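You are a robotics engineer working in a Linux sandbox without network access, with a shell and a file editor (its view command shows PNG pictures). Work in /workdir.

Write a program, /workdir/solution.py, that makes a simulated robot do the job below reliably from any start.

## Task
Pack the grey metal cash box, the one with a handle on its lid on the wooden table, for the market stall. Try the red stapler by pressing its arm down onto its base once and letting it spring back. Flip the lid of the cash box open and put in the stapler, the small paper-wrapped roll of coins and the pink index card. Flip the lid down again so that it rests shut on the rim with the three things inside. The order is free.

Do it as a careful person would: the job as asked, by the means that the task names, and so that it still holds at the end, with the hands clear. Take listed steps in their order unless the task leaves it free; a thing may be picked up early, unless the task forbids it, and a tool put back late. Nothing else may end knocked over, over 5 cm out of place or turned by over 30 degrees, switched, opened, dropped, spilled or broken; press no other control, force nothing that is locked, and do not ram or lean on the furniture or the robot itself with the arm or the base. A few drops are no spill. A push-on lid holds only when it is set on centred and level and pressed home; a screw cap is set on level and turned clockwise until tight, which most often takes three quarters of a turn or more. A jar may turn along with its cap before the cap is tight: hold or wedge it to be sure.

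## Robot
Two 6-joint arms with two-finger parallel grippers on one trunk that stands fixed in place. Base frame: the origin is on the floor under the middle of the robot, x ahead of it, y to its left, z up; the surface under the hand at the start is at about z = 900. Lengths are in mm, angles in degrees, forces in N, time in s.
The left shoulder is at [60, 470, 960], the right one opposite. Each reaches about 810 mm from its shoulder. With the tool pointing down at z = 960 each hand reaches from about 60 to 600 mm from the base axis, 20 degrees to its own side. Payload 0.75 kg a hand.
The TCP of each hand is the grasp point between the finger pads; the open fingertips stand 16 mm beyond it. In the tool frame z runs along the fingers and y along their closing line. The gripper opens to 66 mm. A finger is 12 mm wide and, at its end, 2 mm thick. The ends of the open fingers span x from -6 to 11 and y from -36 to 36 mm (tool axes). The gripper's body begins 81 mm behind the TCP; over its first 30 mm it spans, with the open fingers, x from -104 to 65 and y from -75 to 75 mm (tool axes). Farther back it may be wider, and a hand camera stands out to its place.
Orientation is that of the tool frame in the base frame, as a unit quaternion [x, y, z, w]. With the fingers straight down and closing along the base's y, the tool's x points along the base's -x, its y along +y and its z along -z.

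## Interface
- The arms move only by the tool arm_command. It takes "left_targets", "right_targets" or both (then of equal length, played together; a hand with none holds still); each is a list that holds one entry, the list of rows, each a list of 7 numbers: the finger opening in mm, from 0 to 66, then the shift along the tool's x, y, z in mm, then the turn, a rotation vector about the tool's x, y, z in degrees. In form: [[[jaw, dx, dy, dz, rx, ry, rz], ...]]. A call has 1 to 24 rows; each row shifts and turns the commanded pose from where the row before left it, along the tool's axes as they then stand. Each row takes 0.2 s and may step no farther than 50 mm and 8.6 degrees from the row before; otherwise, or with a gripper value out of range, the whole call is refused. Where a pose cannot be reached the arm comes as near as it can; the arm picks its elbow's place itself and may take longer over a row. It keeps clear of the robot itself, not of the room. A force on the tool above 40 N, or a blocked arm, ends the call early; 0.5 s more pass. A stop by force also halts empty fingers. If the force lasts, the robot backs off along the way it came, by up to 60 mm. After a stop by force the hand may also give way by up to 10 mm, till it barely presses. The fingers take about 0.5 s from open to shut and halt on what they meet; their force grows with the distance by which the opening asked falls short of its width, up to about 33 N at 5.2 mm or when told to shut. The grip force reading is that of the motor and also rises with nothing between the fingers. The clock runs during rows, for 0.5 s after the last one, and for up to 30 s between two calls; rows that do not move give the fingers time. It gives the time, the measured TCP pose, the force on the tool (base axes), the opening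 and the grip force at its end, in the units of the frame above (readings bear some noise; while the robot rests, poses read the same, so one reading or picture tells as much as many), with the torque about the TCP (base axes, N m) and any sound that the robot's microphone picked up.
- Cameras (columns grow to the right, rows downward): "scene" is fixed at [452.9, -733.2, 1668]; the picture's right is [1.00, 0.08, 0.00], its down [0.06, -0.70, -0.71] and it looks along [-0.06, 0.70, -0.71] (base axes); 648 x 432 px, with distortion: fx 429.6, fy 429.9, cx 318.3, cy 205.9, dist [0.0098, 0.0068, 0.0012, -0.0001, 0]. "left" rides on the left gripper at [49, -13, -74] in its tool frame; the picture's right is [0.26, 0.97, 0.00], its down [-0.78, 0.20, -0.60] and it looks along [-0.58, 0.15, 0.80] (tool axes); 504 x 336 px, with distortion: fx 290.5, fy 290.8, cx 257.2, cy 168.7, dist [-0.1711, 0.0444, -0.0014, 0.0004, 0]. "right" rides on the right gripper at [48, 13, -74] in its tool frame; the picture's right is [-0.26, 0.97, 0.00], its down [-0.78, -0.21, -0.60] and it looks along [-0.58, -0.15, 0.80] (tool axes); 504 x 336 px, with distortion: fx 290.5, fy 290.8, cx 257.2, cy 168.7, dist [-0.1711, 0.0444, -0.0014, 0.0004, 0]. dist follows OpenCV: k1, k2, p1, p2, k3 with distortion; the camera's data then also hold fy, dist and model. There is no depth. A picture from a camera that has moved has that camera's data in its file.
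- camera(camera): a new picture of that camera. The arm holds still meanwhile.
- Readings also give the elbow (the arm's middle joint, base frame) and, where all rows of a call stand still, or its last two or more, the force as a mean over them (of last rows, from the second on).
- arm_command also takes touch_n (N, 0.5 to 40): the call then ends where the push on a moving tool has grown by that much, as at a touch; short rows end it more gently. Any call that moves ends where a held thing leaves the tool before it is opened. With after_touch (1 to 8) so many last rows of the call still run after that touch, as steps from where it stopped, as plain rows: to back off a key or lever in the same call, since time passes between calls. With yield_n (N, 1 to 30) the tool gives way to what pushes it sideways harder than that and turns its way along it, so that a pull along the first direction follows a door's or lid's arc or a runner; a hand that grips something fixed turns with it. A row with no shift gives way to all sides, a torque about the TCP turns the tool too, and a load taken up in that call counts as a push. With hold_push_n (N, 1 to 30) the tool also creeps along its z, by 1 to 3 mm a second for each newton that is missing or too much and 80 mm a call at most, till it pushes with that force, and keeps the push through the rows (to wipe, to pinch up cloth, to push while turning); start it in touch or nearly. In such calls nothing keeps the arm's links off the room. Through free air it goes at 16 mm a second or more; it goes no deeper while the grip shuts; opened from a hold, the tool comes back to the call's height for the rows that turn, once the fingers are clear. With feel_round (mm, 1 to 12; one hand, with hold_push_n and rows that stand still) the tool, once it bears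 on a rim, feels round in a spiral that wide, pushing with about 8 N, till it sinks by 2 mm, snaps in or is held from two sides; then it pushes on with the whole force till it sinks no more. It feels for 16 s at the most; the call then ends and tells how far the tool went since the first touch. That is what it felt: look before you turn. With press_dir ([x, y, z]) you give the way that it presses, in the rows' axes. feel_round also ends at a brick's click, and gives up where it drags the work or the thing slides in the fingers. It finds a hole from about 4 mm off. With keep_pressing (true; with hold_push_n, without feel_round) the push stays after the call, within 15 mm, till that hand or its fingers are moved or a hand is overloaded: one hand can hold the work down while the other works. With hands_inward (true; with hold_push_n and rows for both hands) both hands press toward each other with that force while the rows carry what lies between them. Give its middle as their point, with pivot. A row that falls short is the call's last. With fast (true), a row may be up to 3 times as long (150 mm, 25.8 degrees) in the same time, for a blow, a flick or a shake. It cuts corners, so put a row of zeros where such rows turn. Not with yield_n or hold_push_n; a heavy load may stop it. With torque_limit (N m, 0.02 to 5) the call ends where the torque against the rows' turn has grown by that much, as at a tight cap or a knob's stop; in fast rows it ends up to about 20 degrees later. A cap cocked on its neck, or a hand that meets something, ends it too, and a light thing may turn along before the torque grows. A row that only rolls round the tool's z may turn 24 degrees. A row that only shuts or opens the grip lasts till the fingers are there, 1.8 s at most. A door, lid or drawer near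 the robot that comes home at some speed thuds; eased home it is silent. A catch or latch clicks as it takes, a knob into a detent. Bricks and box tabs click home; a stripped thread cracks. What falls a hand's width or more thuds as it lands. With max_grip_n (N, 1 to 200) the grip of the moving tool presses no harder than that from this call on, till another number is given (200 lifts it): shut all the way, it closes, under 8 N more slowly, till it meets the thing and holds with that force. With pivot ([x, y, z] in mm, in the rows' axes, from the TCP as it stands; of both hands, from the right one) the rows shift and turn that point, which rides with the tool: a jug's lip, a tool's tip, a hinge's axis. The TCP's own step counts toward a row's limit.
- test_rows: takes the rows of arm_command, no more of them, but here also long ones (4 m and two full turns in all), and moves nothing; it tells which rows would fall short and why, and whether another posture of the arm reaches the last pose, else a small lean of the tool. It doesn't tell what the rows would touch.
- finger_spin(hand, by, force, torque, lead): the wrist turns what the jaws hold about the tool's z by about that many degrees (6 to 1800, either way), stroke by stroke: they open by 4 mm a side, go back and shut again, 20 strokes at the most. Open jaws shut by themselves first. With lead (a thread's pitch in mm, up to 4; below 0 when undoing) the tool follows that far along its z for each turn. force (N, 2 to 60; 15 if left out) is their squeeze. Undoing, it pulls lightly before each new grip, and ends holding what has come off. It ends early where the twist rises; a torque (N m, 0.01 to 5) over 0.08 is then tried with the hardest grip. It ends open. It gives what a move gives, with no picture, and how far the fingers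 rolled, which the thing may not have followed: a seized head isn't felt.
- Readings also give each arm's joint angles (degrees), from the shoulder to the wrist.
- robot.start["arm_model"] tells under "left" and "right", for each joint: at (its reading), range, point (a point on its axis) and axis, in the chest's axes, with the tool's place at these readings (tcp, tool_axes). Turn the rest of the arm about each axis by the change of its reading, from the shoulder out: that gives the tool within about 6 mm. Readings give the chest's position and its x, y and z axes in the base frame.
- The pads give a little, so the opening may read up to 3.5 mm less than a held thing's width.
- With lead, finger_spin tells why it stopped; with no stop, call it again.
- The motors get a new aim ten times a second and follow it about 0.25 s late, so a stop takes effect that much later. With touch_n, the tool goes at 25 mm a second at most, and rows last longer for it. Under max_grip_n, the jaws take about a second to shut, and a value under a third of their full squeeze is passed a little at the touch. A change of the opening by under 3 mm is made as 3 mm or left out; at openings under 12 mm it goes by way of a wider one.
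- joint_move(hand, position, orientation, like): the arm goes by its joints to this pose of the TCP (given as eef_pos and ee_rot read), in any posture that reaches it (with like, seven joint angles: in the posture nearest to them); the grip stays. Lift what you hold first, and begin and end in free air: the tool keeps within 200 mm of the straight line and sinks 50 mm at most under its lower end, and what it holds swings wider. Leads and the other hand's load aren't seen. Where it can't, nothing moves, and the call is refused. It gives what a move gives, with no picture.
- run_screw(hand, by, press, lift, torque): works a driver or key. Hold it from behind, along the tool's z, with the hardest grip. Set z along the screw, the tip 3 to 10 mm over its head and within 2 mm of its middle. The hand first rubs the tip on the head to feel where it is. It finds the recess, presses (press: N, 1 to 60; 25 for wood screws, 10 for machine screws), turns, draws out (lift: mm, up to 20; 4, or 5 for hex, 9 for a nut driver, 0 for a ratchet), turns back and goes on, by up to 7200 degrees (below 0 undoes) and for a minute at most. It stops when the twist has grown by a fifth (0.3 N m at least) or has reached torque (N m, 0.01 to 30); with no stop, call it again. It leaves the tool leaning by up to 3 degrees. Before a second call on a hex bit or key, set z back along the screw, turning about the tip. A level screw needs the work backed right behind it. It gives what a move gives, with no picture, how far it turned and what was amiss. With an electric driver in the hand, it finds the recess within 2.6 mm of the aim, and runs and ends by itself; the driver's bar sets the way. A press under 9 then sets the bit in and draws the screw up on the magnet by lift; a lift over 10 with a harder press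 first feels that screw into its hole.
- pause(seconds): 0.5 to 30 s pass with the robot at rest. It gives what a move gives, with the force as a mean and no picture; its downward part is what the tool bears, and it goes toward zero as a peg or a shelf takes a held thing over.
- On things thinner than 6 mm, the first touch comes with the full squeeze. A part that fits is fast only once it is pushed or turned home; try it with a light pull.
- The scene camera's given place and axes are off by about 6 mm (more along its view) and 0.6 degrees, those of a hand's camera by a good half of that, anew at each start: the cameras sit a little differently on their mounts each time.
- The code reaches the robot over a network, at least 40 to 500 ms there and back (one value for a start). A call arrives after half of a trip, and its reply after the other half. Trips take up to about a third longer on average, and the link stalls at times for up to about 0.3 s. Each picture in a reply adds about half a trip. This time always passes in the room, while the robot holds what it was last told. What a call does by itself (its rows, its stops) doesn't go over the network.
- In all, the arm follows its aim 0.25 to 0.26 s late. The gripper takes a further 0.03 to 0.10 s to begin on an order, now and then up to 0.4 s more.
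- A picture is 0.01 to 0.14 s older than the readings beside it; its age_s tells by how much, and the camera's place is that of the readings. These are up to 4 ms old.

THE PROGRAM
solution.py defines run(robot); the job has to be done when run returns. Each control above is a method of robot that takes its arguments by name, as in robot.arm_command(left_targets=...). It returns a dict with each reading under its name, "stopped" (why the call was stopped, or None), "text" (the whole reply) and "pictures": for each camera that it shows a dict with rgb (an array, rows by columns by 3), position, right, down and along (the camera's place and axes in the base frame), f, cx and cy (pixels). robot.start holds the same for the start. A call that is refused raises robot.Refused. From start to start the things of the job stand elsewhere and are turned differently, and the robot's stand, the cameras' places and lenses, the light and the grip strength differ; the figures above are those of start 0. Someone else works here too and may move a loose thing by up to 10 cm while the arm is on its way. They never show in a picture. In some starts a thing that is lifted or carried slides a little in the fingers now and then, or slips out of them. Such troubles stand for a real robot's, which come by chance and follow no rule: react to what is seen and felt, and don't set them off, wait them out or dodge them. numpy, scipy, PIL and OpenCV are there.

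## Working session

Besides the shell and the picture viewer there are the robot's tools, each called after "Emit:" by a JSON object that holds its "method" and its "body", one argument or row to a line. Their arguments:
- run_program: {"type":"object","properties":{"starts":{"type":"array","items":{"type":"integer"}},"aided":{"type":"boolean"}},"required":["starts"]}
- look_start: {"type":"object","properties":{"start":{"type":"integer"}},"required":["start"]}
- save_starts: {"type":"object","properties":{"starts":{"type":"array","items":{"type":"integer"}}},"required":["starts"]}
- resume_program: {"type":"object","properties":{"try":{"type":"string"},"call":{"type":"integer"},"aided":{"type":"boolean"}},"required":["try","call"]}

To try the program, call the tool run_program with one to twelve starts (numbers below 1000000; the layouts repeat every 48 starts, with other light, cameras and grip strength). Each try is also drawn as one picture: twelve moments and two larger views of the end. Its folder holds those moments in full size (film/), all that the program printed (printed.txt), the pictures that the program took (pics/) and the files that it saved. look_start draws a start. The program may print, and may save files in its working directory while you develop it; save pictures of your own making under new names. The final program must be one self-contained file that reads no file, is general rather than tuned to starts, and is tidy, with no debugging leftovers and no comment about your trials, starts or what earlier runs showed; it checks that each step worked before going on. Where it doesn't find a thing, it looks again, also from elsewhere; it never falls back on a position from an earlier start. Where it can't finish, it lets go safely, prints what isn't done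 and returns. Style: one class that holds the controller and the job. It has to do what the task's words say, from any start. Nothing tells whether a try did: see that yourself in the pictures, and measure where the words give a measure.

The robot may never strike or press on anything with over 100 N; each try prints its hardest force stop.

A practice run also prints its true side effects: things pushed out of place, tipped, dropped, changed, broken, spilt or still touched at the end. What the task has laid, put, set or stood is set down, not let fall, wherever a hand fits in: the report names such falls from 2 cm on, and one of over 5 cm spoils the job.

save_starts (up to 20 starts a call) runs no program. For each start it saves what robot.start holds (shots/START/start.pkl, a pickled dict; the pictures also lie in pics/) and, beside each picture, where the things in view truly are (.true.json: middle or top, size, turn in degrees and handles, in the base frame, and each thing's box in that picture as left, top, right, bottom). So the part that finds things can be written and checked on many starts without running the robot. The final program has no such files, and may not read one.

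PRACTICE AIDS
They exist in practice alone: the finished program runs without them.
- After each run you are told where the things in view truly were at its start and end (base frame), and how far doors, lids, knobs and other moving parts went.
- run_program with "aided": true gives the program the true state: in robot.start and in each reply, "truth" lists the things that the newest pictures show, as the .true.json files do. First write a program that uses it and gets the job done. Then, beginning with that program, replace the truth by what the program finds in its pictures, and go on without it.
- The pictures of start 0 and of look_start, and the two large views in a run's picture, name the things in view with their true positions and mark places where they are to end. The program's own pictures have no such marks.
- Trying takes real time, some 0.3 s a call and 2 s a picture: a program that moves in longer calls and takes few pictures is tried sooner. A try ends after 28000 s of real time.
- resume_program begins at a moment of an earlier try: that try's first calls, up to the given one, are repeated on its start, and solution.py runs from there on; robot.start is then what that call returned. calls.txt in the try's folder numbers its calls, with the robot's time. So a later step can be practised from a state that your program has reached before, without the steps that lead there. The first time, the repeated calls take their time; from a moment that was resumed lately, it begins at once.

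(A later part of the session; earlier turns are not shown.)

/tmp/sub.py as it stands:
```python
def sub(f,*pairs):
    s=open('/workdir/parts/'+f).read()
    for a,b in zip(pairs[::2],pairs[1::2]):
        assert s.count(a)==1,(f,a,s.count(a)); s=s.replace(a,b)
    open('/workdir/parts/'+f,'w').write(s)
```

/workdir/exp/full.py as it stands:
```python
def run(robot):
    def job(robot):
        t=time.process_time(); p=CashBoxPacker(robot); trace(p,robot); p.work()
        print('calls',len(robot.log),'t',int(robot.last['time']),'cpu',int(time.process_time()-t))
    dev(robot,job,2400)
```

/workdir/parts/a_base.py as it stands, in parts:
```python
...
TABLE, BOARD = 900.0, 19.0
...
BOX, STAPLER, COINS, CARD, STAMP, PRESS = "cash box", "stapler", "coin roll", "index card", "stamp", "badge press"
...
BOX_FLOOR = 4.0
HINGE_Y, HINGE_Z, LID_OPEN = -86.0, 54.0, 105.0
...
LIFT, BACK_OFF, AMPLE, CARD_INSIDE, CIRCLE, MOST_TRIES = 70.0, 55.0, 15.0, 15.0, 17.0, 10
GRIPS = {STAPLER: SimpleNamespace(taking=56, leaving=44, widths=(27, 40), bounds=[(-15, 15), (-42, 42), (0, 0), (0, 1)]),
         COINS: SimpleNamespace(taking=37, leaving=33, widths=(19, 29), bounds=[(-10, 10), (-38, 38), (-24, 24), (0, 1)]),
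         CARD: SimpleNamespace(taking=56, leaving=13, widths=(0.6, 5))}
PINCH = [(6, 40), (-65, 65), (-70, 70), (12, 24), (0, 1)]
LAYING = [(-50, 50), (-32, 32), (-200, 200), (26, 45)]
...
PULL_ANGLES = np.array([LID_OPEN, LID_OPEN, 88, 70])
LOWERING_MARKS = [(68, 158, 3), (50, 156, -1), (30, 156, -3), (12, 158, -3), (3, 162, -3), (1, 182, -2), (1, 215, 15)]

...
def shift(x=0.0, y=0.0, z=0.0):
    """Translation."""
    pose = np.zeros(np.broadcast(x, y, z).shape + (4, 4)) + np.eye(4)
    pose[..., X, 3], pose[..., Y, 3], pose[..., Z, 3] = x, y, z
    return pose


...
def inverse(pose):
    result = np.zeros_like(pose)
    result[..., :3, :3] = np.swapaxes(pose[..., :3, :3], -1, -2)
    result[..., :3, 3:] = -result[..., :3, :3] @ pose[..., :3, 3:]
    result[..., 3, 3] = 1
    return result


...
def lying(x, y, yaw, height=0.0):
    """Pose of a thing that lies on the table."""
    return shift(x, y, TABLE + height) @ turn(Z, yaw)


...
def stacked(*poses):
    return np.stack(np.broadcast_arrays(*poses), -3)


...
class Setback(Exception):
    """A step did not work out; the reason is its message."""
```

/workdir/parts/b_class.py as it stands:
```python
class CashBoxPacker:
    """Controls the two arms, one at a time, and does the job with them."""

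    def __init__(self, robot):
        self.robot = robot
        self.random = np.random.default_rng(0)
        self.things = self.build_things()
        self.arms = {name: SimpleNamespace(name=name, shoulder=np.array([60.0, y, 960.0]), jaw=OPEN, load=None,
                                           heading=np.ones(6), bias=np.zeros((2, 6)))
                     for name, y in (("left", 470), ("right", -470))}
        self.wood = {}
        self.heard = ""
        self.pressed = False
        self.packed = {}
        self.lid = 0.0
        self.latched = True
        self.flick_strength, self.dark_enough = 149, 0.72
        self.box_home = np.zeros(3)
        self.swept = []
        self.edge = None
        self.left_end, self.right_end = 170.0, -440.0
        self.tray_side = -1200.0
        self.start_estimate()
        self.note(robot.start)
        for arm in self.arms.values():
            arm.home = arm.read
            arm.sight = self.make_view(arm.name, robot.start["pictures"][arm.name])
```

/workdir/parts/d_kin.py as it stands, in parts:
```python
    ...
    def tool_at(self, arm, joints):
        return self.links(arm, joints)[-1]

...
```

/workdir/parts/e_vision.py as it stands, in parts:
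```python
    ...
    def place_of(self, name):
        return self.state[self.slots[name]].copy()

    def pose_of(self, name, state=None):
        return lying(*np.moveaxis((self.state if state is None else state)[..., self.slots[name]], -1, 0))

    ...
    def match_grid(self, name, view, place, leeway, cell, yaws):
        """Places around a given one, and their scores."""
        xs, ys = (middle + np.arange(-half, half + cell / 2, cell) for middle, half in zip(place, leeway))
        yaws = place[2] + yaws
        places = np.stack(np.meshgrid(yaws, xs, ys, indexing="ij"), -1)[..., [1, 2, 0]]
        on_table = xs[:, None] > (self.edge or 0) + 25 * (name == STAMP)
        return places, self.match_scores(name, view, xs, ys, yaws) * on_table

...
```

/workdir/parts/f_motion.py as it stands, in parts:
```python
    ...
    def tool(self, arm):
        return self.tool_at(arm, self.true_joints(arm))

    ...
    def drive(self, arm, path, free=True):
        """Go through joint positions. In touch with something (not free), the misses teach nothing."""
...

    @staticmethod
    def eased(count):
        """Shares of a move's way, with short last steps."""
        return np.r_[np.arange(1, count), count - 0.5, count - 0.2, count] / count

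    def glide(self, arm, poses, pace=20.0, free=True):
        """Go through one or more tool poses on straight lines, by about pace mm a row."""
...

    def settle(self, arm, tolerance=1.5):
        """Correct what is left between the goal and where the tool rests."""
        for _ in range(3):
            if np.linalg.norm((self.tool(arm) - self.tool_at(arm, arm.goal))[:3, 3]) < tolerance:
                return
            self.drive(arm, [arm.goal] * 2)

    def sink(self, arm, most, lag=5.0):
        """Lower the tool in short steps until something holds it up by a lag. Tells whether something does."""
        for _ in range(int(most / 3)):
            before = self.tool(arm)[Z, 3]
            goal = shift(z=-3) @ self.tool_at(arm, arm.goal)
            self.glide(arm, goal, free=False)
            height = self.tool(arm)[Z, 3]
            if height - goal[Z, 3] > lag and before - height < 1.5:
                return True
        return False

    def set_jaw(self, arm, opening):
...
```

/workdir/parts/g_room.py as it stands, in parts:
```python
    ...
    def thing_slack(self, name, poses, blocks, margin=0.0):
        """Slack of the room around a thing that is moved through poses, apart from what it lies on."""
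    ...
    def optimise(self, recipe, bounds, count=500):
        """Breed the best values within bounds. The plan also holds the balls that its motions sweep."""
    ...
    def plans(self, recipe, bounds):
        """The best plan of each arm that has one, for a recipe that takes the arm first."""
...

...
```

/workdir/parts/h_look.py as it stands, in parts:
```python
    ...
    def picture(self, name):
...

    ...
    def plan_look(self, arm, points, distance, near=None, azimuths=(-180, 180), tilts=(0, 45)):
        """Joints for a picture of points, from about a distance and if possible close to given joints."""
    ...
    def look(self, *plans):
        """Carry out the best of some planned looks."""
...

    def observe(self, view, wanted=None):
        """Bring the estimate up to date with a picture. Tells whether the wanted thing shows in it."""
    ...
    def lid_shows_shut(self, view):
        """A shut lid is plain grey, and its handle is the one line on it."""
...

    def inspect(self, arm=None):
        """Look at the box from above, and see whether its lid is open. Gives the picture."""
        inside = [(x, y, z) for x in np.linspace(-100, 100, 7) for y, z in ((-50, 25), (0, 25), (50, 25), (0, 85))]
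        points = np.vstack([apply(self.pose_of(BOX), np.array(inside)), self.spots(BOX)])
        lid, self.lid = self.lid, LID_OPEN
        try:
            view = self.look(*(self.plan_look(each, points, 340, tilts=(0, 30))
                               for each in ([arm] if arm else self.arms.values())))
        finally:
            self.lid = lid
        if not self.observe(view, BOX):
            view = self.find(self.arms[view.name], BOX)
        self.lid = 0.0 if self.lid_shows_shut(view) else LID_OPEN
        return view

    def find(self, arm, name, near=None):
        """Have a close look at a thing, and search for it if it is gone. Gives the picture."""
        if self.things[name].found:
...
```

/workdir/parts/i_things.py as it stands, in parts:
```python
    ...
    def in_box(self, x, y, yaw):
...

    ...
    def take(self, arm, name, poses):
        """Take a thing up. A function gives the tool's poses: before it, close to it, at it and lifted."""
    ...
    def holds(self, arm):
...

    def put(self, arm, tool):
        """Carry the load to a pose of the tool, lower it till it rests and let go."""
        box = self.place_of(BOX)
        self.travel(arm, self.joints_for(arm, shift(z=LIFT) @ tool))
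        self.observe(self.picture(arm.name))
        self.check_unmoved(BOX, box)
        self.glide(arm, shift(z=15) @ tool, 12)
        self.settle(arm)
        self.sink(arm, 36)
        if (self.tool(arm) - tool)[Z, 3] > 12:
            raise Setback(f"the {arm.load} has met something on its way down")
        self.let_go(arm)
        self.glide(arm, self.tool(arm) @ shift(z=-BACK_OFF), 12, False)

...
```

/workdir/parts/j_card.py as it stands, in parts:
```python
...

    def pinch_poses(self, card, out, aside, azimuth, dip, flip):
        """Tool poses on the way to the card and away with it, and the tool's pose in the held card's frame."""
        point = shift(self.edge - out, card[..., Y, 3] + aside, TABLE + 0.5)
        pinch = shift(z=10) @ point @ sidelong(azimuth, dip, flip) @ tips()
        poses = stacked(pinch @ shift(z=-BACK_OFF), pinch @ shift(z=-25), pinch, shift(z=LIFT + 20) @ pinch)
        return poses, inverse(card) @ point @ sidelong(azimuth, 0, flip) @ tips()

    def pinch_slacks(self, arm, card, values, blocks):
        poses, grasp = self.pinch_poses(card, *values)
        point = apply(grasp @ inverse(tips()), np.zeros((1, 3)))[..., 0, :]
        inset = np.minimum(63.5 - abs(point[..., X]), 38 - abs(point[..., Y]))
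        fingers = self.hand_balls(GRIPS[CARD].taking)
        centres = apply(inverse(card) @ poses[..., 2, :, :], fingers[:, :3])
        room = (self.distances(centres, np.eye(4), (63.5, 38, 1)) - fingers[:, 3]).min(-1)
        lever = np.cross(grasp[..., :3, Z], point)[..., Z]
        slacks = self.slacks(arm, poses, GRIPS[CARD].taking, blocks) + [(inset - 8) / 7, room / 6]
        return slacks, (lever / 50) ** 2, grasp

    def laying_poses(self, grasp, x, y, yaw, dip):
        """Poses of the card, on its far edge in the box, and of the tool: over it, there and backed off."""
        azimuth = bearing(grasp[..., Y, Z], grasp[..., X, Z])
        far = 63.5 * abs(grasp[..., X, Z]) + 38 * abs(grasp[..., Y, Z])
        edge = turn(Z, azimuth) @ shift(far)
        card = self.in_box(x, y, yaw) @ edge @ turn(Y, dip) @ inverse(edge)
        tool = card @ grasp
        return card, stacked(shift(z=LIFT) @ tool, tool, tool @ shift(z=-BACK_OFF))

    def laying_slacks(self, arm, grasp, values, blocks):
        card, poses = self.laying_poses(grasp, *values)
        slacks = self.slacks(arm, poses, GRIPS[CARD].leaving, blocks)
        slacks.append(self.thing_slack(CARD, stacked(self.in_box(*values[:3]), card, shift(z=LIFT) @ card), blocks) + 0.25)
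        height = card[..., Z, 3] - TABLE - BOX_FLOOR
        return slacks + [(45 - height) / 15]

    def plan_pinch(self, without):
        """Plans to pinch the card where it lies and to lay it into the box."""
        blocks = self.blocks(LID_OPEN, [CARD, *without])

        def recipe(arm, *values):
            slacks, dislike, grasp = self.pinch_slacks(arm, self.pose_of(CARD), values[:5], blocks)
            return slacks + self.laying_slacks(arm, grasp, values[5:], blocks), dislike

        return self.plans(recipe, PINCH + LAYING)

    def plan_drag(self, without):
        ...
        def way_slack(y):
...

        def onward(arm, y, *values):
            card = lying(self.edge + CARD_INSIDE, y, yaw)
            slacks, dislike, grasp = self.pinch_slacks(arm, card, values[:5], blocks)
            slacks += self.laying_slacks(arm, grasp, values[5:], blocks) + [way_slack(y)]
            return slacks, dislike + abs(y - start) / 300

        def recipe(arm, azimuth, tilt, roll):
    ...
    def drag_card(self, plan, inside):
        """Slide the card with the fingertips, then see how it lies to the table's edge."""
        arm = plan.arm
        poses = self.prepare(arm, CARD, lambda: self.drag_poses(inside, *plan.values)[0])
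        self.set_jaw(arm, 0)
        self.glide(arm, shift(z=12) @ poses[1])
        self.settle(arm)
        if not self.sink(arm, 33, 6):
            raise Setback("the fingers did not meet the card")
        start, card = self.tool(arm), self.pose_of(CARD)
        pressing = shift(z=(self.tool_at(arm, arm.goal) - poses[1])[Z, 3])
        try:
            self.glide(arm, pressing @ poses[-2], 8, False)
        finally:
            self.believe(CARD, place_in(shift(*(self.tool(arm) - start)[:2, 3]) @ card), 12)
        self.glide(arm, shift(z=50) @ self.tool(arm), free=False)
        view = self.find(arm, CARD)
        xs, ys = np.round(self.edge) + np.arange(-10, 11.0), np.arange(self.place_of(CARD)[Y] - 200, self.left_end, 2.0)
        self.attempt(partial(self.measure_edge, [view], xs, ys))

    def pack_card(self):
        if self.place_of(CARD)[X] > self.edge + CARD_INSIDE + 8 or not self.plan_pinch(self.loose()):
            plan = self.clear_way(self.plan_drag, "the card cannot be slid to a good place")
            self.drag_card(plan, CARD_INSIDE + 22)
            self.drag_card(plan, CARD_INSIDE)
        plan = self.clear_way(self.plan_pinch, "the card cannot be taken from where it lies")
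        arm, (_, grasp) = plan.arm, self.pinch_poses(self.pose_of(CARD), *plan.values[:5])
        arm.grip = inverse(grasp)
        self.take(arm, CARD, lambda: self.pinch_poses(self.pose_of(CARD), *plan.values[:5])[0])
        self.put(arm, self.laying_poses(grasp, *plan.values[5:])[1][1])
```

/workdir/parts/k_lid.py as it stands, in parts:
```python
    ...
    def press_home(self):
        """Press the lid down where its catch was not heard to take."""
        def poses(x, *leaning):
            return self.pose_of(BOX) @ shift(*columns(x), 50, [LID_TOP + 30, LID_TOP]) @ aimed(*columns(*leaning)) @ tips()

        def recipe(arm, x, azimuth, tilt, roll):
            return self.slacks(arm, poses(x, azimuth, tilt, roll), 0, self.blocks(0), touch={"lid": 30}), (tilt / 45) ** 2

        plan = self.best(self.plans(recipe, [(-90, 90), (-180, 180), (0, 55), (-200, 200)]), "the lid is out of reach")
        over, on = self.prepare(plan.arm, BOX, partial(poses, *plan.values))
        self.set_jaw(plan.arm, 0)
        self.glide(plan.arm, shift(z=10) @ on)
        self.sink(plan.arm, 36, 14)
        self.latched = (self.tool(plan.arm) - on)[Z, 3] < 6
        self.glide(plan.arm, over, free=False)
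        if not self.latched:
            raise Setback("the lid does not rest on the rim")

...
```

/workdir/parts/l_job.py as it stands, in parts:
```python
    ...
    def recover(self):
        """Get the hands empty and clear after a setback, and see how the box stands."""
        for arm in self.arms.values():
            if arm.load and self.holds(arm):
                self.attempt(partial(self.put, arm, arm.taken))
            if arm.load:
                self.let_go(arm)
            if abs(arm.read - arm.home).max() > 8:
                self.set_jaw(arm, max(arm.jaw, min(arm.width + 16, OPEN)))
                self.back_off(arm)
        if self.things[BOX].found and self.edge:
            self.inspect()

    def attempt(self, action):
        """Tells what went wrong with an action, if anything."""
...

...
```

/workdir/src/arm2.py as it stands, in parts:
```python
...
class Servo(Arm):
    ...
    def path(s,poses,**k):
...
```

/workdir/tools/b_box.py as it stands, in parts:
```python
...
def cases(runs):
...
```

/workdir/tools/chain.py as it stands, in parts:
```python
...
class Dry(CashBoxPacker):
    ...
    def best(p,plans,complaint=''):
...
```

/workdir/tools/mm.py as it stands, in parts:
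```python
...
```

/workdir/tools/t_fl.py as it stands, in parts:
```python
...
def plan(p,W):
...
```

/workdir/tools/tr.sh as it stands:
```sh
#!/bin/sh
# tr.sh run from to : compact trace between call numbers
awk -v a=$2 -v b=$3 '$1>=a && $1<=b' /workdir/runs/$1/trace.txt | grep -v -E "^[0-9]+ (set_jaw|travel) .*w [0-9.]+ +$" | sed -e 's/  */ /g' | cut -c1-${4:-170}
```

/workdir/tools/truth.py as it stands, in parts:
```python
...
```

```bash
cd /workdir; sh tools/tr.sh 038_start43 0 60 150; echo; sh tools/tr.sh 038_start15 16 104 140
```

```text
2 >> survey t=2 cpu=0 real=5
3 set_jaw l [ 300 471 1158] e [0 0 0] F [0 0 5] el91 w 66.0 cash[527,-130,926,-94,0] stap[358,64,916,100,0] coin[328,-144,912,-51,0] inde[355,237,901,
14 edge 282.5, card inside 66.8 true 65.0
16 see r cash box True cash[-6. -4.2 -0.1] lid 0.0
18 see r cash box True cash[-5.4 -4.3 -0.4] lid 0.0
18 >> try_stapler t=32 cpu=6 real=90
21 see l stapler True cash[-5. -3.6 -0. ] stap[-5.9 -2.9 0.5] lid 0.0
23 see l stapler False cash[-5.5 -2.7 -0.2] stap[-5.7 -2.3 0.7] lid 0.0
25 glide l [361 10 979] e [ 1 -2 1] F [ 3 -2 8] el67 w 14.1 
29 glide l [363 12 974] e [3 0 4] F [ 3 -5 13] el68 w 14.5 stap[358,64,916,101,0] arm0.8 
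30 glide l [363 11 968] e [ 3 -1 6] F [ 8 -14 15] el70 w 14.3 arm4.1 
31 glide l [363 10 965] e [ 3 -2 9] F [ 9 -13 18] el71 w 14.1 arm5.4 
32 glide l [363 10 963] e [ 3 -2 13] F [ 7 -11 21] el71 w 14.3 arm6.7 
33 glide l [363 10 961] e [ 3 -3 17] F [ 4 -9 22] el72 w 14.3 arm7.8 
34 glide l [363 9 959] e [ 3 -3 21] F [ 6 -9 24] el73 w 14.3 arm9.0 thud 
35 glide l [364 9 959] e [ 3 -3 26] F [ 3 -4 32] el73 w 14.5 
36 glide l [ 360 14 1014] e [0 2 8] F [-4 6 -8] el63 w 14.1 arm-0.0 
36 >> open_lid t=65 cpu=8 real=181
39 see r cash box True cash[-6.7 -2.5 0.1] lid 0.0
43 see r None False cash[-6.3 -2.4 0. ] lid 0.0
44 glide r [ 422 -101 958] e [ 1 0 -1] F [ -8 -12 2] el94 w 66.0 cash[532,-208,927,-94,0] 
48 glide r [ 440 -103 956] e [ 0 0 -2] F [ -8 -12 3] el93 w 66.0 
49 seam_shows True true lid -0.0
50 flick r [ 462 -105 1036] e [0 0 0] F [0 2 6] el84 w 66.0 
51 gap_darkness 0.52646714 true lid -0.0
52 glide r [ 425 -104 989] e [-2 -2 -2] F [2 0 5] el93 w 66.0 
52 << SETBACK open_lid the lid did not come up
52 >> recover t=106 cpu=17 real=278
53 glide r [ 386 -98 1002] e [-2 -2 -1] F [ 8 16 -5] el94 w 66.0 
53 >> inspect t=108 cpu=17 real=283
55 see r cash box True cash[-3. 66.1 -0.1] lid 0.0
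55 lid_shows_shut False true lid -0.0
55 >> pack index card t=112 cpu=18 real=298
55 >> drag_card t=112 cpu=20 real=300
60 see l index card True cash[-3. 66.1 -0.1] inde[-5.2 -2.7 -0.2] lid 105.0

16 see r cash box True cash[1.3 1.3 0.8] lid 0.0
16 >> try_stapler t=31 cpu=6 real=82
20 see l stapler True stap[-2.9 -2.6 1. ] cash[0.8 1. 0.6] lid 0.0
25 see l stapler True stap[-3.2 -2.3 0.7] cash[0.7 0.5 0.3] lid 0.0
27 glide l [448 82 978] e [1 1 1] F [ 3 -2 7] el65 w 14.2 stap[370,8,916,-149,0] 
30 glide l [448 81 970] e [1 0 1] F [ 3 -3 8] el66 w 14.2 stap[364,0,916,-148,0] 
31 glide l [448 81 962] e [2 0 1] F [ 3 -2 6] el67 w 14.2 
32 glide l [449 80 958] e [2 0 2] F [ 3 -2 6] el67 w 14.2 
33 glide l [447 81 948] e [ 0 1 -1] F [ 4 -4 6] el69 w 14.2 
34 glide l [448 81 946] e [1 0 3] F [ 3 -3 6] el69 w 14.2 
35 glide l [448 80 940] e [2 0 2] F [ 2 -2 6] el70 w 14.2 
36 glide l [ 448 81 1009] e [1 0 3] F [-1 0 -8] el60 w 14.2 
36 << SETBACK try_stapler the stapler's arm did not go down onto its base
36 >> recover t=66 cpu=8 real=170
38 glide l [ 440 89 1051] e [1 1 2] F [ 0 -1 -8] el56 w 30.2 
38 >> inspect t=69 cpu=8 real=180
41 see r cash box True cash[-0.8 2.6 0.6] lid 0.0
41 lid_shows_shut True true lid -0.0
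41 >> try_stapler t=80 cpu=10 real=215
46 see l stapler True stap[-6.3 -4.4 0.6] cash[-0.4 2.3 0.4] lid 0.0
46 << SETBACK try_stapler the stapler has been moved
46 >> recover t=93 cpu=11 real=247
47 glide l [ 436 121 1057] e [0 2 0] F [ 1 1 -7] el61 w 66.0 
47 >> inspect t=95 cpu=11 real=253
51 see r cash box True cash[-0.1 2.9 0.5] lid 0.0
51 lid_shows_shut True true lid -0.0
51 >> try_stapler t=106 cpu=13 real=286
54 see l stapler True stap[-4.4 -1.9 0.6] cash[0.1 2.3 0.9] lid 0.0
56 see l stapler True stap[-4.5 -2.7 0.3] cash[0.3 2. 1.1] lid 0.0
58 glide l [399 25 976] e [ 1 -2 -1] F [ 4 -6 6] el64 w 13.9 
61 glide l [397 28 972] e [-1 0 3] F [ 4 -4 13] el67 w 14.1 arm0.4 
62 glide l [399 28 967] e [0 1 6] F [ 4 -5 16] el67 w 14.4 arm3.0 
63 glide l [399 29 964] e [1 1 9] F [ 5 -7 19] el68 w 14.4 arm4.9 
64 glide l [400 29 960] e [ 2 2 11] F [ 5 -7 21] el69 w 14.6 arm6.6 
65 glide l [400 29 958] e [ 2 2 15] F [ 4 -4 23] el69 w 14.8 arm7.9 
66 glide l [401 29 956] e [ 3 2 19] F [ 3 -4 27] el70 w 15.1 arm9.0 thud 
67 glide l [401 29 956] e [ 3 1 25] F [ 2 -2 30] el71 w 15.4 stap[365,0,916,-148,0] 
68 glide l [ 398 30 1018] e [ 0 2 13] F [-6 9 -8] el59 w 13.9 arm-0.0 
68 >> open_lid t=137 cpu=15 real=387
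71 see r cash box True cash[0.4 1.6 0.8] lid 0.0
74 see r None False cash[-0.4 1.4 1.4] lid 0.0
75 glide r [ 393 -228 958] e [-1 -1 0] F [-1 4 6] el135 w 66.0 
76 glide r [ 413 -226 957] e [ 0 1 -2] F [-9 -9 2] el132 w 66.0 
77 seam_shows True true lid -0.0
78 flick r [ 425 -215 1033] e [0 0 0] F [-1 2 6] el124 w 66.0 cash[502,-246,927,-88,0] click 
79 gap_darkness 0.56166345 true lid -0.0
80 glide r [ 399 -226 989] e [-1 1 -2] F [3 1 7] el132 w 66.0 
80 << SETBACK open_lid the lid did not come up
80 >> recover t=169 cpu=22 real=487
81 glide r [ 360 -229 1001] e [-2 -1 -2] F [ 9 12 -4] el135 w 66.0 
81 >> inspect t=171 cpu=22 real=492
84 see r cash box True cash[-0.1 1.3 -0.1] lid 0.0
84 lid_shows_shut True true lid -0.0
84 >> open_lid t=180 cpu=23 real=522
86 see r cash box True cash[0.2 1.5 0.1] lid 0.0
92 see r None False cash[-0.3 1.4 0.4] lid 0.0
93 glide r [ 396 -226 958] e [-1 -1 -1] F [-1 3 6] el133 w 66.0 
96 glide r [ 417 -225 957] e [ 0 -1 -1] F [-9 -9 3] el131 w 66.0 
97 seam_shows True true lid -0.0
98 flick r [ 433 -216 1032] e [0 0 0] F [-6 4 5] el123 w 66.0 cash[514,-244,927,-90,0] lid14.2 
99 gap_darkness 0.8633721 true lid 13.8
100 glide r [ 609 -220 1144] e [ 1 -4 -4] F [-18 -12 -9] el68 w 66.0 cash[521,-244,927,-91,0] lid103.2 
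101 glide r [ 561 -220 1178] e [ 1 -1 3] F [17 10 7] el74 w 66.0 lid105.0 
101 >> inspect t=215 cpu=30 real=638
103 see r cash box True cash[0.2 1.8 0.9] lid 105.0
103 lid_shows_shut False true lid 105.0
103 >> pack index card t=219 cpu=31 real=649
103 >> drag_card t=219 cpu=33 real=651
```

```bash
cd /workdir/tools; cat b_box2.py rv.py plib.py; ls ../runs/03[678]*/moments.pkl
```

```text
"""score of the true place against the best false one"""
from b_box import *
import vis
def views13():
    for s in S13:
        p,views=load(f'013_start{s}'); T=truth(s)
        for n in (CARD,STAPLER,COINS,BOX): p.believe(n,tp(T,n),2)
        for a in p.arms.values(): p.fit_fingers(a,views)
        for v in views:
            for n in (CARD,STAPLER,COINS,BOX): p.track(n,v)
        p.refine(views,p.thing_samples)
        for i,v in enumerate(views):
            share=p.in_sight(v,p.camera_pose(v),p.spots(BOX)).mean()
            if share>0.3: yield '013_%d'%s,dict(call=i,wanted=v.name),p,v,share
def table(gen):
    for run,m,p,v,share in gen:
        out=[]
        for vis.WC,vis.WL in ((1,0),(0,1)):
            places,scores=p.match_grid(BOX,v,p.place_of(BOX),(129,129),3,np.linspace(-48,48,31)); out.append(scores)
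        yield run,m['call'],m['wanted'],p.lid,share,places-p.place_of(BOX),out
if __name__=='__main__':
    for run,call,wanted,lid,share,d,(c,l) in table(views13() if sys.argv[1]=='13' else cases(sys.argv[1:])):
        r=np.hypot(d[...,0],d[...,1])+abs(d[...,2])*1.5; s=''
        for sc in (c,l,.4*c+.5*l):
            i=np.unravel_index(np.where(r<25,sc,-9).argmax(),sc.shape); s+=' | %.2f %.2f %2.0f'%(sc[r<7].max(),sc[r>25].max(),r[i])
        print('%-10s %3d %-6s %3d %.2f'%(run[4:],call,str(wanted)[:6],lid,share),s)
"""views from a run folder's pics, with a saved state"""
from vis import *
import json,os
def state(run,n):
    p=CashBoxPacker.__new__(CashBoxPacker); keep,truth=pickle.load(open(f'/workdir/runs/{run}/state_{n}.pkl','rb')); vars(p).update(keep); return p,truth
def pic(run,name):
    d=json.load(open(f'/workdir/runs/{run}/pics/{name}.json')); d['rgb']=cv2.imread(f'/workdir/runs/{run}/pics/{name}.png')[...,::-1].copy(); return d
def view_of(p,run,name,jaw=66):
    d=pic(run,name); h=name[4:]
    if h!='scene':
        arm=p.arms[h]; pose=shift(*d['position']); pose[:3,:3]=Rotation.from_matrix(np.column_stack([d['right'],d['down'],d['along']])).as_matrix()
        arm.measured=pose@inverse(arm.sight.mount); arm.read=p.joints_for(arm,arm.measured); arm.width=jaw
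    return p.make_view(h,d)
def dots(im,px,col=(0,255,0)):
    for u in px.reshape(-1,2): cv2.circle(im,tuple(np.round(u*16).astype(int).tolist()),16,col,-1,cv2.LINE_AA,4)
def bgr(view): return view.rgb[...,::-1].clip(0,255).astype(np.uint8).copy()
from vis import *
def packer(s):
    p=CashBoxPacker(SimpleNamespace(start=start(s))); T=truth(s)
    for n in p.things: p.believe(n,tp(T,n))
    p.edge=edge_of(s); p.left_end=p.place_of(CARD)[1]+70
    p.tray_side=p.spots(BOX)[:,1].max()+12
    return p
def show(plans):
    try: plans=plans()
    except Setback as e: return '%-9s'%'  xxx'
    return ' '.join('%4.1f'%q.cost if q.slack>=0 else '  - ' for q in plans)
def why(p,planner):
    """prints, for each optimisation in a planner, the tight slacks and the nearest blocks"""
    opt=p.optimise
    def o(recipe,bounds,count=500):
        q=opt(recipe,bounds,count); g=p.gaps; notes=[]
        def gaps(arm,joints,jaw,blocks,touch=None,**k):
            J=joints.reshape(-1,6); bad=np.minimum(J-JOINT_LOW,JOINT_HIGH-J)
            if bad.min()<4: i,j=np.unravel_index(bad.argmin(),bad.shape); notes.append('%s joint%d pose%d %.0f'%(arm.name[0],j,i,J[i,j]))
            for b in blocks:
                r=g(arm,joints,jaw,[b],touch,**k).ravel()
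                if r.min()<3: notes.append('%s %s pose%d %.0f'%(arm.name[0],b[0],r.argmin(),r.min()))
            notes.append('|')
            return g(arm,joints,jaw,blocks,touch,**k)
        p.gaps=gaps; s,_=recipe(*q.values[:,None]); p.gaps=g
        print('cost %.1f'%q.cost,q.values.round(),np.array([np.min(x) for x in s]),' '.join(notes)); return q
    p.optimise=o
    try: planner()
    except Setback as e: print(e)
    p.optimise=opt
../runs/038_start11/moments.pkl
../runs/038_start15/moments.pkl
../runs/038_start43/moments.pkl
../runs/038_start7/moments.pkl
```

```bash
cd /workdir/tools; cat b_box.py; head -30 vis.py; cat > b_lid.py <<'E'
"""best tracker score under both lid hypotheses"""
from b_box import *
for run,m,p,v,share in cases(sys.argv[1:]):
    if m['wanted']!=BOX: continue
    lid=p.lid; s=''
    for p.lid in (0.0,LID_OPEN):
        places,scores=p.match_grid(BOX,v,p.place_of(BOX),(129,129),3,np.linspace(-48,48,31))
        i=np.unravel_index(scores.argmax(),scores.shape); s+=' | %.2f %s'%(scores[i],(places[i]-p.place_of(BOX)).round())
    print(run[4:],m['call'],lid,'%.2f'%share,s)
E
OMP_NUM_THREADS=1 timeout 500 python3 b_lid.py 038_start11 038_start15 038_start43 038_start7
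```

```text
"""box tracking benchmark on logged moments: unmoved and moved priors"""
from replay import *
def cases(runs):
    for run in runs:
        off=np.zeros(3)
        for m in moments(run):
            if m['name']=='scene' or not m['found'][BOX]: continue
            T=m['truth']; lid=T['cash box lid']['now']
            if T['cash box'].get('tilt',0)>2 or 3<lid<100: continue
            p,v=revive(m); p.lid=105.*(lid>50); e=err(p.place_of(BOX),T,BOX,360)
            if abs(e).max()<9: off=e
            p.state[p.slots[BOX]]=tp(T,BOX)+off
            share=p.in_sight(v,p.camera_pose(v),p.spots(BOX)).mean()
            if share>0.15 or m['wanted']==BOX: yield run,m,p,v,share
def bench(runs,verbose=True):
    rng=np.random.default_rng(1); R=[]
    for run,m,p,v,share in cases(runs):
        st,cov=p.state.copy(),p.covariance.copy(); true=p.place_of(BOX); row=[]
        for k in range(4):
            p.state,p.covariance=st.copy(),cov.copy(); a=rng.uniform(0,6.28); d=[0,rng.uniform(8,16),rng.uniform(25,60),rng.uniform(60,100)][k]
            p.state[p.slots[BOX]]+=[d*np.cos(a),d*np.sin(a),rng.uniform(-8,8)*min(d/40,1)]
            shown=p.observe(v,m['wanted']); e=p.place_of(BOX)-true; row+=[np.hypot(*e[:2])+abs(e[2])*1.5,shown]
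        R.append([m['wanted']==BOX,p.lid>0,share]+row)
        if verbose and (row[0]>5 or m['wanted']==BOX and (max(row[::2])>6 or not row[1])): print(run[4:],m['call'],m['wanted'],'lid',p.lid,'share %.2f'%share,np.array(row))
    R=np.array(R,float)
    for aimed in (1,0):
        for lid in (0,1):
            r=R[(R[:,0]==aimed)&(R[:,1]==lid)]
            if len(r): print('aimed',aimed,'lid',lid,'n',len(r),'bad',(r[:,3::2]>6).sum(0),'median',np.median(r[:,3::2],0))
if __name__=='__main__': bench(sys.argv[1:])
import sys,pickle,time,glob; sys.path[:0]=['/workdir/tools']
from truth import *
from mm import mm
exec(''.join(open(f).read() for f in sorted(glob.glob('/workdir/parts/*.py'))))
np.set_printoptions(precision=1,suppress=True,linewidth=220)
NAMES={BOX:'cash box',STAPLER:'stapler',COINS:'coin roll',CARD:'index card',STAMP:'rubber stamp'}
def tp(T,n):
    if n==PRESS: return tp(T,STAMP)*[1,1,0]+[355,70,0]
    t=T[NAMES[n]]; return np.array([*t['centre'][:2],t['yaw']+180.])
def err(p,T,n,per=180): d=p-tp(T,n); d[2]=wrapped(d[2],per); return d
def draw(v,view,mask=False):
    im=view.rgb[...,::-1].copy()
    if mask: im[...,0]+=60*view.hidden
    im=im.clip(0,255).astype(np.uint8)
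    for o,c,pts,px,n in v.thing_samples(view)+(v.finger_samples(view) if view.name!='scene' and view.jaw>60 else []):
        for u in px: cv2.circle(im,tuple(np.round(u*16).astype(int).tolist()),12,(0,255,0),-1,cv2.LINE_AA,4)
    for n in(COINS,STAMP):
        if v.things[n].found:
            for u in v.pixels(view,apply(inverse(v.camera_pose(view))@v.pose_of(n),v.things[n].parts[0])): cv2.circle(im,tuple(np.round(u*16).astype(int).tolist()),12,(255,255,0),-1,cv2.LINE_AA,4)
    return im
def load(run):
    log=pickle.load(open(f'/workdir/runs/{run}/log.pkl','rb')); p=CashBoxPacker(SimpleNamespace(start=log[0][2])); views=[]
    for name,k,r in log[1:]:
        if name=='camera': views.append(p.make_view(k['camera'],r['pictures'][k['camera']]))
        else: p.note(r)
    return p,views
S13=[0,7,39,12,36,38,25,18,44,22,17,35]
def edge_of(s): T=truth(s); return T['rubber stamp']['centre'][0]-60
def fmt(e): return '%5.1f %5.1f %5.1f'%tuple(e)
start11 33 0.0 0.91  | 0.58 [3. 0. 0.] | 0.48 [ 30. -21.   0.]
start11 47 105.0 0.55  | 0.66 [-3.  0.  0.] | 0.87 [-3.  3.  0.]
start11 128 105.0 0.55  | 0.67 [-3. -3.  0.] | 0.85 [0. 0. 0.]
start11 136 105.0 0.55  | 0.60 [ 0. -6.  0.] | 0.66 [ 3. -3.  0.]
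start11 141 105.0 0.73  | 0.72 [-6.  0.  0.] | 0.87 [-6.  0.  0.]
start11 175 105.0 0.55  | 0.64 [-3. -6.  0.] | 0.80 [-3.  0.  0.]
start11 205 105.0 0.64  | 0.67 [-3. -3.  0.] | 0.84 [-3. -3.  0.]
start11 231 105.0 0.64  | 0.51 [ 0. -6.  0.] | 0.61 [0. 0. 0.]
start11 234 105.0 0.55  | 0.50 [-6.  0.  0.] | 0.67 [-3.  0.  0.]
start11 250 0.0 0.55  | 0.71 [-3.  0.  0.] | 0.53 [15.  0.  0.]
start15 16 0.0 0.45  | 0.40 [3. 0. 0.] | 0.44 [33. 24.  0.]
start15 41 0.0 0.55  | 0.72 [-3.  0.  0.] | 0.53 [15.  0.  0.]
start15 51 0.0 0.64  | 0.71 [0. 0. 0.] | 0.55 [18.  0.  0.]
start15 71 0.0 0.91  | 0.60 [0. 0. 0.] | 0.51 [27.  3.  0.]
start15 84 0.0 0.82  | 0.62 [-3.  0.  0.] | 0.48 [ 15. -12.   0.]
start15 86 0.0 0.91  | 0.61 [3. 0. 0.] | 0.51 [ 27. -18.   0.]
start15 103 105.0 0.64  | 0.61 [-3.  0.  0.] | 0.83 [-3. -3.  0.]
start15 187 105.0 0.55  | 0.59 [-6. -9.  0.] | 0.85 [-6. -3.  0.]
start15 220 105.0 0.55  | 0.56 [-3. -6.  0.] | 0.70 [-3. -3.  0.]
start15 255 105.0 0.64  | 0.58 [ -3. -12.   0.] | 0.67 [-3. -3.  0.]
start15 258 105.0 0.55  | 0.42 [-6. -3.  0.] | 0.57 [-6. -3.  0.]
start43 16 0.0 0.18  | 0.35 [0. 0. 0.] | 0.35 [ 30. -12.   0.]
start43 18 0.0 0.18  | 0.33 [0. 0. 0.] | 0.32 [33. -3.  0.]
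start43 39 0.0 0.91  | 0.59 [-3.  3.  0.] | 0.49 [24.  0.  0.]
start43 55 0.0 0.55  | 0.48 [0. 3. 0.] | 0.44 [15.  6.  0.]
start43 140 0.0 0.55  | 0.52 [0. 6. 0.] | 0.45 [ 3. 12.  0.]
start43 162 0.0 0.55  | 0.69 [0. 0. 0.] | 0.48 [3. 9. 0.]
start7 33 0.0 0.91  | 0.46 [ 0.  3. -3.] | 0.36 [ 0. 18.  0.]
start7 46 105.0 0.45  | 0.56 [-6.  3.  0.] | 0.75 [0. 6. 0.]
start7 121 105.0 0.45  | 0.59 [ 0. -3.  0.] | 0.75 [3. 0. 0.]
start7 152 105.0 0.55  | 0.53 [3. 0. 0.] | 0.78 [ 0. -3.  0.]
start7 177 105.0 0.45  | 0.56 [-3.  0.  0.] | 0.77 [-3.  0.  0.]
start7 180 105.0 0.64  | 0.50 [0. 3. 0.] | 0.71 [ 0. -3.  0.]
start7 200 0.0 0.64  | 0.52 [0. 0. 0.] | 0.47 [15. 15.  0.]
```

```bash
cd /workdir; cat > /tmp/e.py <<'E'
import sys; sys.path.insert(0,'/workdir/tools')
from sub import sub
sub('f_motion.py',
'''        for _ in range(3):
            if np.linalg.norm((self.tool(arm) - self.tool_at(arm, arm.goal))[:3, 3]) < tolerance:
                return
            self.drive(arm, [arm.goal] * 2)
''','''        for _ in range(3):
            miss = np.linalg.norm((self.tool(arm) - self.tool_at(arm, arm.goal))[:3, 3])
            if miss > 12:
                raise Setback("the hand has met something")
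            if miss > 1.5:
                self.drive(arm, [arm.goal] * 2)
''',
'def settle(self, arm, tolerance=1.5):','def settle(self, arm):',
'''    def sink(self, arm, most, lag=5.0):
        """Lower the tool in short steps until something holds it up by a lag. Tells whether something does."""
        for _ in range(int(most / 3)):
            before = self.tool(arm)[Z, 3]
            goal = shift(z=-3) @ self.tool_at(arm, arm.goal)
            self.glide(arm, goal, free=False)
            height = self.tool(arm)[Z, 3]
            if height - goal[Z, 3] > lag and before - height < 1.5:
                return True
        return False
''','''    def sink(self, arm, pose, most, lag=3.5):
        """Lower the tool to a pose and on, in short steps, till something holds it up by a lag. Tells if so."""
        self.glide(arm, shift(z=14) @ pose, 12)
        self.settle(arm)
        self.glide(arm, shift(z=1) @ pose, 4, False)
        for depth in range(2, most + 1, 3):
            before = (self.tool(arm) - pose)[Z, 3]
            self.glide(arm, shift(z=-depth) @ pose, free=False)
            height = (self.tool(arm) - pose)[Z, 3]
            if height + depth > lag and before - height < 1.5:
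                return True
        return False
''')
sub('i_things.py',
'''        self.glide(arm, shift(z=15) @ tool, 12)
        self.settle(arm)
        self.sink(arm, 36)
''','''        self.sink(arm, tool, 8)
''')
sub('j_card.py',
'''        self.glide(arm, shift(z=12) @ poses[1])
        self.settle(arm)
        if not self.sink(arm, 33, 6):
''','''        if not self.sink(arm, poses[1], 20, 5):
''',
'def pinch_poses(self, card, out, aside, azimuth, dip, flip):','def pinch_poses(self, card, out, aside, azimuth, dip, flip, inward):',
'pinch, shift(z=LIFT + 20) @ pinch)','pinch, shift(inward, 0, LIFT + 20) @ pinch)',
'return slacks, (lever / 50) ** 2, grasp','return slacks, (lever / 50) ** 2 + (1 - values[-1] / 45) ** 2 / 2, grasp',
'''    def laying_poses(self, grasp, x, y, yaw, dip):
        """Poses of the card, on its far edge in the box, and of the tool: over it, there and backed off."""
''','''    @staticmethod
    def laying_poses(grasp, spot, dip):
        """Poses of the card, on its far edge at a spot, and of the tool: over it, there and backed off."""
''',
'card = self.in_box(x, y, yaw) @ edge','card = spot @ edge',
'''    def laying_slacks(self, arm, grasp, values, blocks):
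        card, poses = self.laying_poses(grasp, *values)
        slacks = self.slacks(arm, poses, GRIPS[CARD].leaving, blocks)
        slacks.append(self.thing_slack(CARD, stacked(self.in_box(*values[:3]), card, shift(z=LIFT) @ card), blocks) + 0.25)
        height = card[..., Z, 3] - TABLE - BOX_FLOOR
        return slacks + [(45 - height) / 15]
''','''    def laying_slacks(self, arm, grasp, spot, dip, blocks):
        card, poses = self.laying_poses(grasp, spot, dip)
        room = self.thing_slack(CARD, stacked(spot, card, shift(z=LIFT) @ card), blocks) + 0.25
        return self.slacks(arm, poses, GRIPS[CARD].leaving, blocks) + [room, (45 - (card - spot)[..., Z, 3]) / 15]

    def card_recipe(self, card, blocks, arm, *values):
        slacks, dislike, grasp = self.pinch_slacks(arm, card, values[:6], blocks)
        return slacks + self.laying_slacks(arm, grasp, self.in_box(*values[6:9]), values[9], blocks), dislike
''',
'''        blocks = self.blocks(LID_OPEN, [CARD, *without])

        def recipe(arm, *values):
            slacks, dislike, grasp = self.pinch_slacks(arm, self.pose_of(CARD), values[:5], blocks)
            return slacks + self.laying_slacks(arm, grasp, values[5:], blocks), dislike

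        return self.plans(recipe, PINCH + LAYING)
''','''        blocks = self.blocks(LID_OPEN, [CARD, *without])
        return self.plans(partial(self.card_recipe, self.pose_of(CARD), blocks), PINCH + LAYING)
''',
'''            card = lying(self.edge + CARD_INSIDE, y, yaw)
            slacks, dislike, grasp = self.pinch_slacks(arm, card, values[:5], blocks)
            slacks += self.laying_slacks(arm, grasp, values[5:], blocks) + [way_slack(y)]
            return slacks, dislike + abs(y - start) / 300
''','''            slacks, dislike = self.card_recipe(lying(self.edge + CARD_INSIDE, y, yaw), blocks, arm, *values)
            return slacks + [way_slack(y)], dislike + abs(y - start) / 300
''',
'''        arm, (_, grasp) = plan.arm, self.pinch_poses(self.pose_of(CARD), *plan.values[:5])
        arm.grip = inverse(grasp)
        self.take(arm, CARD, lambda: self.pinch_poses(self.pose_of(CARD), *plan.values[:5])[0])
        self.put(arm, self.laying_poses(grasp, *plan.values[5:])[1][1])

''','''        arm, (_, grasp) = plan.arm, self.pinch_poses(self.pose_of(CARD), *plan.values[:6])
        arm.grip = inverse(grasp)
        self.take(arm, CARD, lambda: self.pinch_poses(self.pose_of(CARD), *plan.values[:6])[0])
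        self.put(arm, self.laying_poses(grasp, self.in_box(*plan.values[6:9]), plan.values[9])[1][1])

    def put_card_back(self, arm):
        """Lay the held card on the table, well inside its edge."""
        grasp, blocks = inverse(arm.grip), self.blocks(self.lid)

        def recipe(x, y, yaw, dip):
            return self.laying_slacks(arm, grasp, lying(x, y, yaw), dip, blocks), abs(y - arm.taken[Y, 3]) / 200

        bounds = [(self.edge + 50, self.edge + 110), (self.right_end, self.left_end - 70), (-200, 200), (24, 45)]
        x, y, yaw, dip = self.best([self.optimise(recipe, bounds)], "there is no place for the card").values
        self.put(arm, self.laying_poses(grasp, lying(x, y, yaw), dip)[1][1])
''')
sub('a_base.py','PINCH = [(6, 40), (-65, 65), (-70, 70), (12, 24), (0, 1)]','PINCH = [(6, 40), (-65, 65), (-70, 70), (12, 24), (0, 1), (0, 45)]',
'(12, 158, -3), (3, 162, -3), (1, 182, -2), (1, 215, 15)]','(15, 158, -3), (6.5, 160, -3), (5.5, 186, -3), (3, 215, 12)]')
sub('k_lid.py',
'''        self.glide(arm, shift(z=12) @ poses[1])
        self.settle(arm, 1.0)
        self.sink(arm, 21, 3)
''','''        self.sink(arm, poses[1], 11, 3)
''',
'''        self.glide(plan.arm, shift(z=10) @ on)
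        self.sink(plan.arm, 36, 14)
''','''        self.sink(plan.arm, on, 26, 14)
''')
sub('l_job.py',
'''            if arm.load and self.holds(arm):
                self.attempt(partial(self.put, arm, arm.taken))
''','''            arm.bias[:] = 0
            if arm.load and self.holds(arm):
                self.attempt(partial(self.put_card_back, arm) if arm.load == CARD else partial(self.put, arm, arm.taken))
''')
sub('b_class.py','149, 0.72','149, 0.66')
sub('h_look.py',
'''        lid, self.lid = self.lid, LID_OPEN
        try:
            view = self.look(*(self.plan_look(each, points, 340, tilts=(0, 30))
                               for each in ([arm] if arm else self.arms.values())))
        finally:
            self.lid = lid
        if not self.observe(view, BOX):
            view = self.find(self.arms[view.name], BOX)
        self.lid = 0.0 if self.lid_shows_shut(view) else LID_OPEN
        return view
''','''        lid, self.lid = self.lid, LID_OPEN
        try:
            view = self.look(*(self.plan_look(each, points, 340, tilts=(0, 30))
                               for each in ([arm] if arm else self.arms.values())))
            self.lid = max((0.0, LID_OPEN), key=partial(self.fit_with_lid, view))
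            if not self.observe(view, BOX):
                view = self.find(self.arms[view.name], BOX)
            if self.lid != lid and self.lid_shows_shut(view) == (self.lid == 0):
                lid = self.lid
        finally:
            self.lid = lid
        return view
''',
'''    def inspect(self, arm=None):''','''    def fit_with_lid(self, view, angle):
        """Suppose the lid at an angle, and tell how well the box then fits a picture."""
        self.lid = angle
        return self.match_grid(BOX, view, self.place_of(BOX), (129, 129), 3, np.linspace(-24, 24, 17))[1].max()

    def inspect(self, arm=None):''')
E
python3 /tmp/e.py; sed -i 's/LIMIT=3/LIMIT=7/' tools/devlog.py; sed -i 's/dev(robot,job,2400)/dev(robot,job,4200)/' exp/full.py; cat tools/chain.py tools/allchain.sh tools/short.sh; cat tools/t_sur.py
```

```text
# kinematic run of the whole job with perfect perception
from plib import *
from fake import Fake
class Dry(CashBoxPacker):
    def survey(p):
        T=truth(p.s)
        for n in p.things: p.believe(n,tp(T,n))
        p.edge=edge_of(p.s); p.left_end=p.place_of(CARD)[1]+70
        p.tray_side=p.spots(BOX)[:,1].max()+12+p.tray; p.box_home=p.place_of(BOX); p.right_end=min(p.place_of(STAMP)[1]-105,-440)
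    def picture(p,name): return SimpleNamespace(name=name)
    def observe(p,view,wanted=None): return True
    def inspect(p,arm=None): return None
    def gap_shows(p,view): return True
    def measure_edge(p,*a): pass
    def find(p,arm,name,near=None): pass
    def rediscover(p,name): raise Setback('lost '+name)
    def grip(p,arm,name,w): p.set_jaw(arm,0)
    def holds(p,arm): return True
    def sink(p,arm,most,lag=5): p.glide(arm,shift(z=-12)@p.tool_at(arm,arm.goal),free=False); return True
    def drive(p,arm,path,free=True):
        p.send(arm,p.tool_at(arm,np.array(path))); arm.goal=path[-1]
    def try_stapler(p):
        try: super().try_stapler()
        except Setback as e:
            if 'did not go' not in str(e): raise
        p.pressed=True
    def shut_lid(p): super().shut_lid(); p.latched=True
    def best(p,plans,complaint=''):
        q=CashBoxPacker.best(plans,complaint)
        if hasattr(q,'arm'): p.ev.append('%s:%s%.1f'%(KEY.get(complaint.split(' cannot')[-1].split(' for ')[0],complaint),q.arm.name[0],q.cost))
        return q
    def attempt(p,action):
        try: action()
        except Setback as e:
            import traceback; tb=[f.name for f in traceback.extract_tb(e.__traceback__)]
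            if 'way' in str(e): p.ev.append('['+'>'.join(tb[-4:])+']')
            return str(e)
    def set_aside(p,name,*a): p.ev.append('ASIDE(%s)'%name[:4]); super().set_aside(name,*a)
    def slide_box(p,goal): p.ev.append('MOVE(%d,%d,%d)'%tuple(wrapped(goal-p.place_of(BOX)))); super().slide_box(goal)
KEY={'':'stand',' be pressed':'press','the lid is out of reach':'lid',' be turned':'turn',' be slid to a good place':'drag',' be taken from where it lies':'pinch',' be brought into the box':'pack',' be put into the box':'put','there is no other place':'stage','the open lid is out of reach':'pull'}
if __name__=='__main__':
    import vis; vis.MOST_TRIES=2
    for s in map(int,sys.argv[1:]):
        t=time.time(); p=Dry(Fake(s)); p.s=s; p.ev=[]; p.tray=23
        import builtins; pr=builtins.print; builtins.print=lambda *a,**k:(p.ev.append('<<'+a[0].split(': ')[-1]+'>>'),setattr(p,'steps_left',lambda:[]) if sum('<<' in e for e in p.ev)>1 else 0)
        try: p.work()
        finally: builtins.print=pr
        print(s,'%ds'%(time.time()-t),' '.join(p.ev),flush=True)
#!/bin/bash
cd /workdir; export OMP_NUM_THREADS=1
printf '%s\n' "$@" | xargs -P2 -n1 timeout 400 python3 tools/chain.py > /tmp/chain.txt 2>&1; sort -n /tmp/chain.txt
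sed -E 's/ (lid|turn|stand):[lr][01]\.[0-9]//g; s/ put:[lr][0-9.]+//g; s/ press:[lr]0\.[0-9]//; s/ (drag|pinch|pull):[lr]0\.[0-9]//g'
from vis import *
for s in S13:
    p,allv=load(f'013_start{s}'); T=truth(s); views=[allv[i] for i in(0,1,2,4,5,6)]; out='%2d'%s
    p.picture=lambda n:views[0]; p.scan=lambda:views[1:]; p.plan_look=lambda *a:0; p.look=lambda *a:allv[7]
    try: p.survey()
    except Setback as e: out+=' '+str(e)[:12]
    e1=p.edge-edge_of(s)-err(p.place_of(CARD),T,CARD)[0]
    print(out,'edge %.1f'%e1,'|',' | '.join(fmt(err(p.place_of(n),T,n,360 if n in(BOX,STAPLER) else 180)) for n in (CARD,STAPLER,COINS,BOX,STAMP)),p.things[STAMP].found)
```

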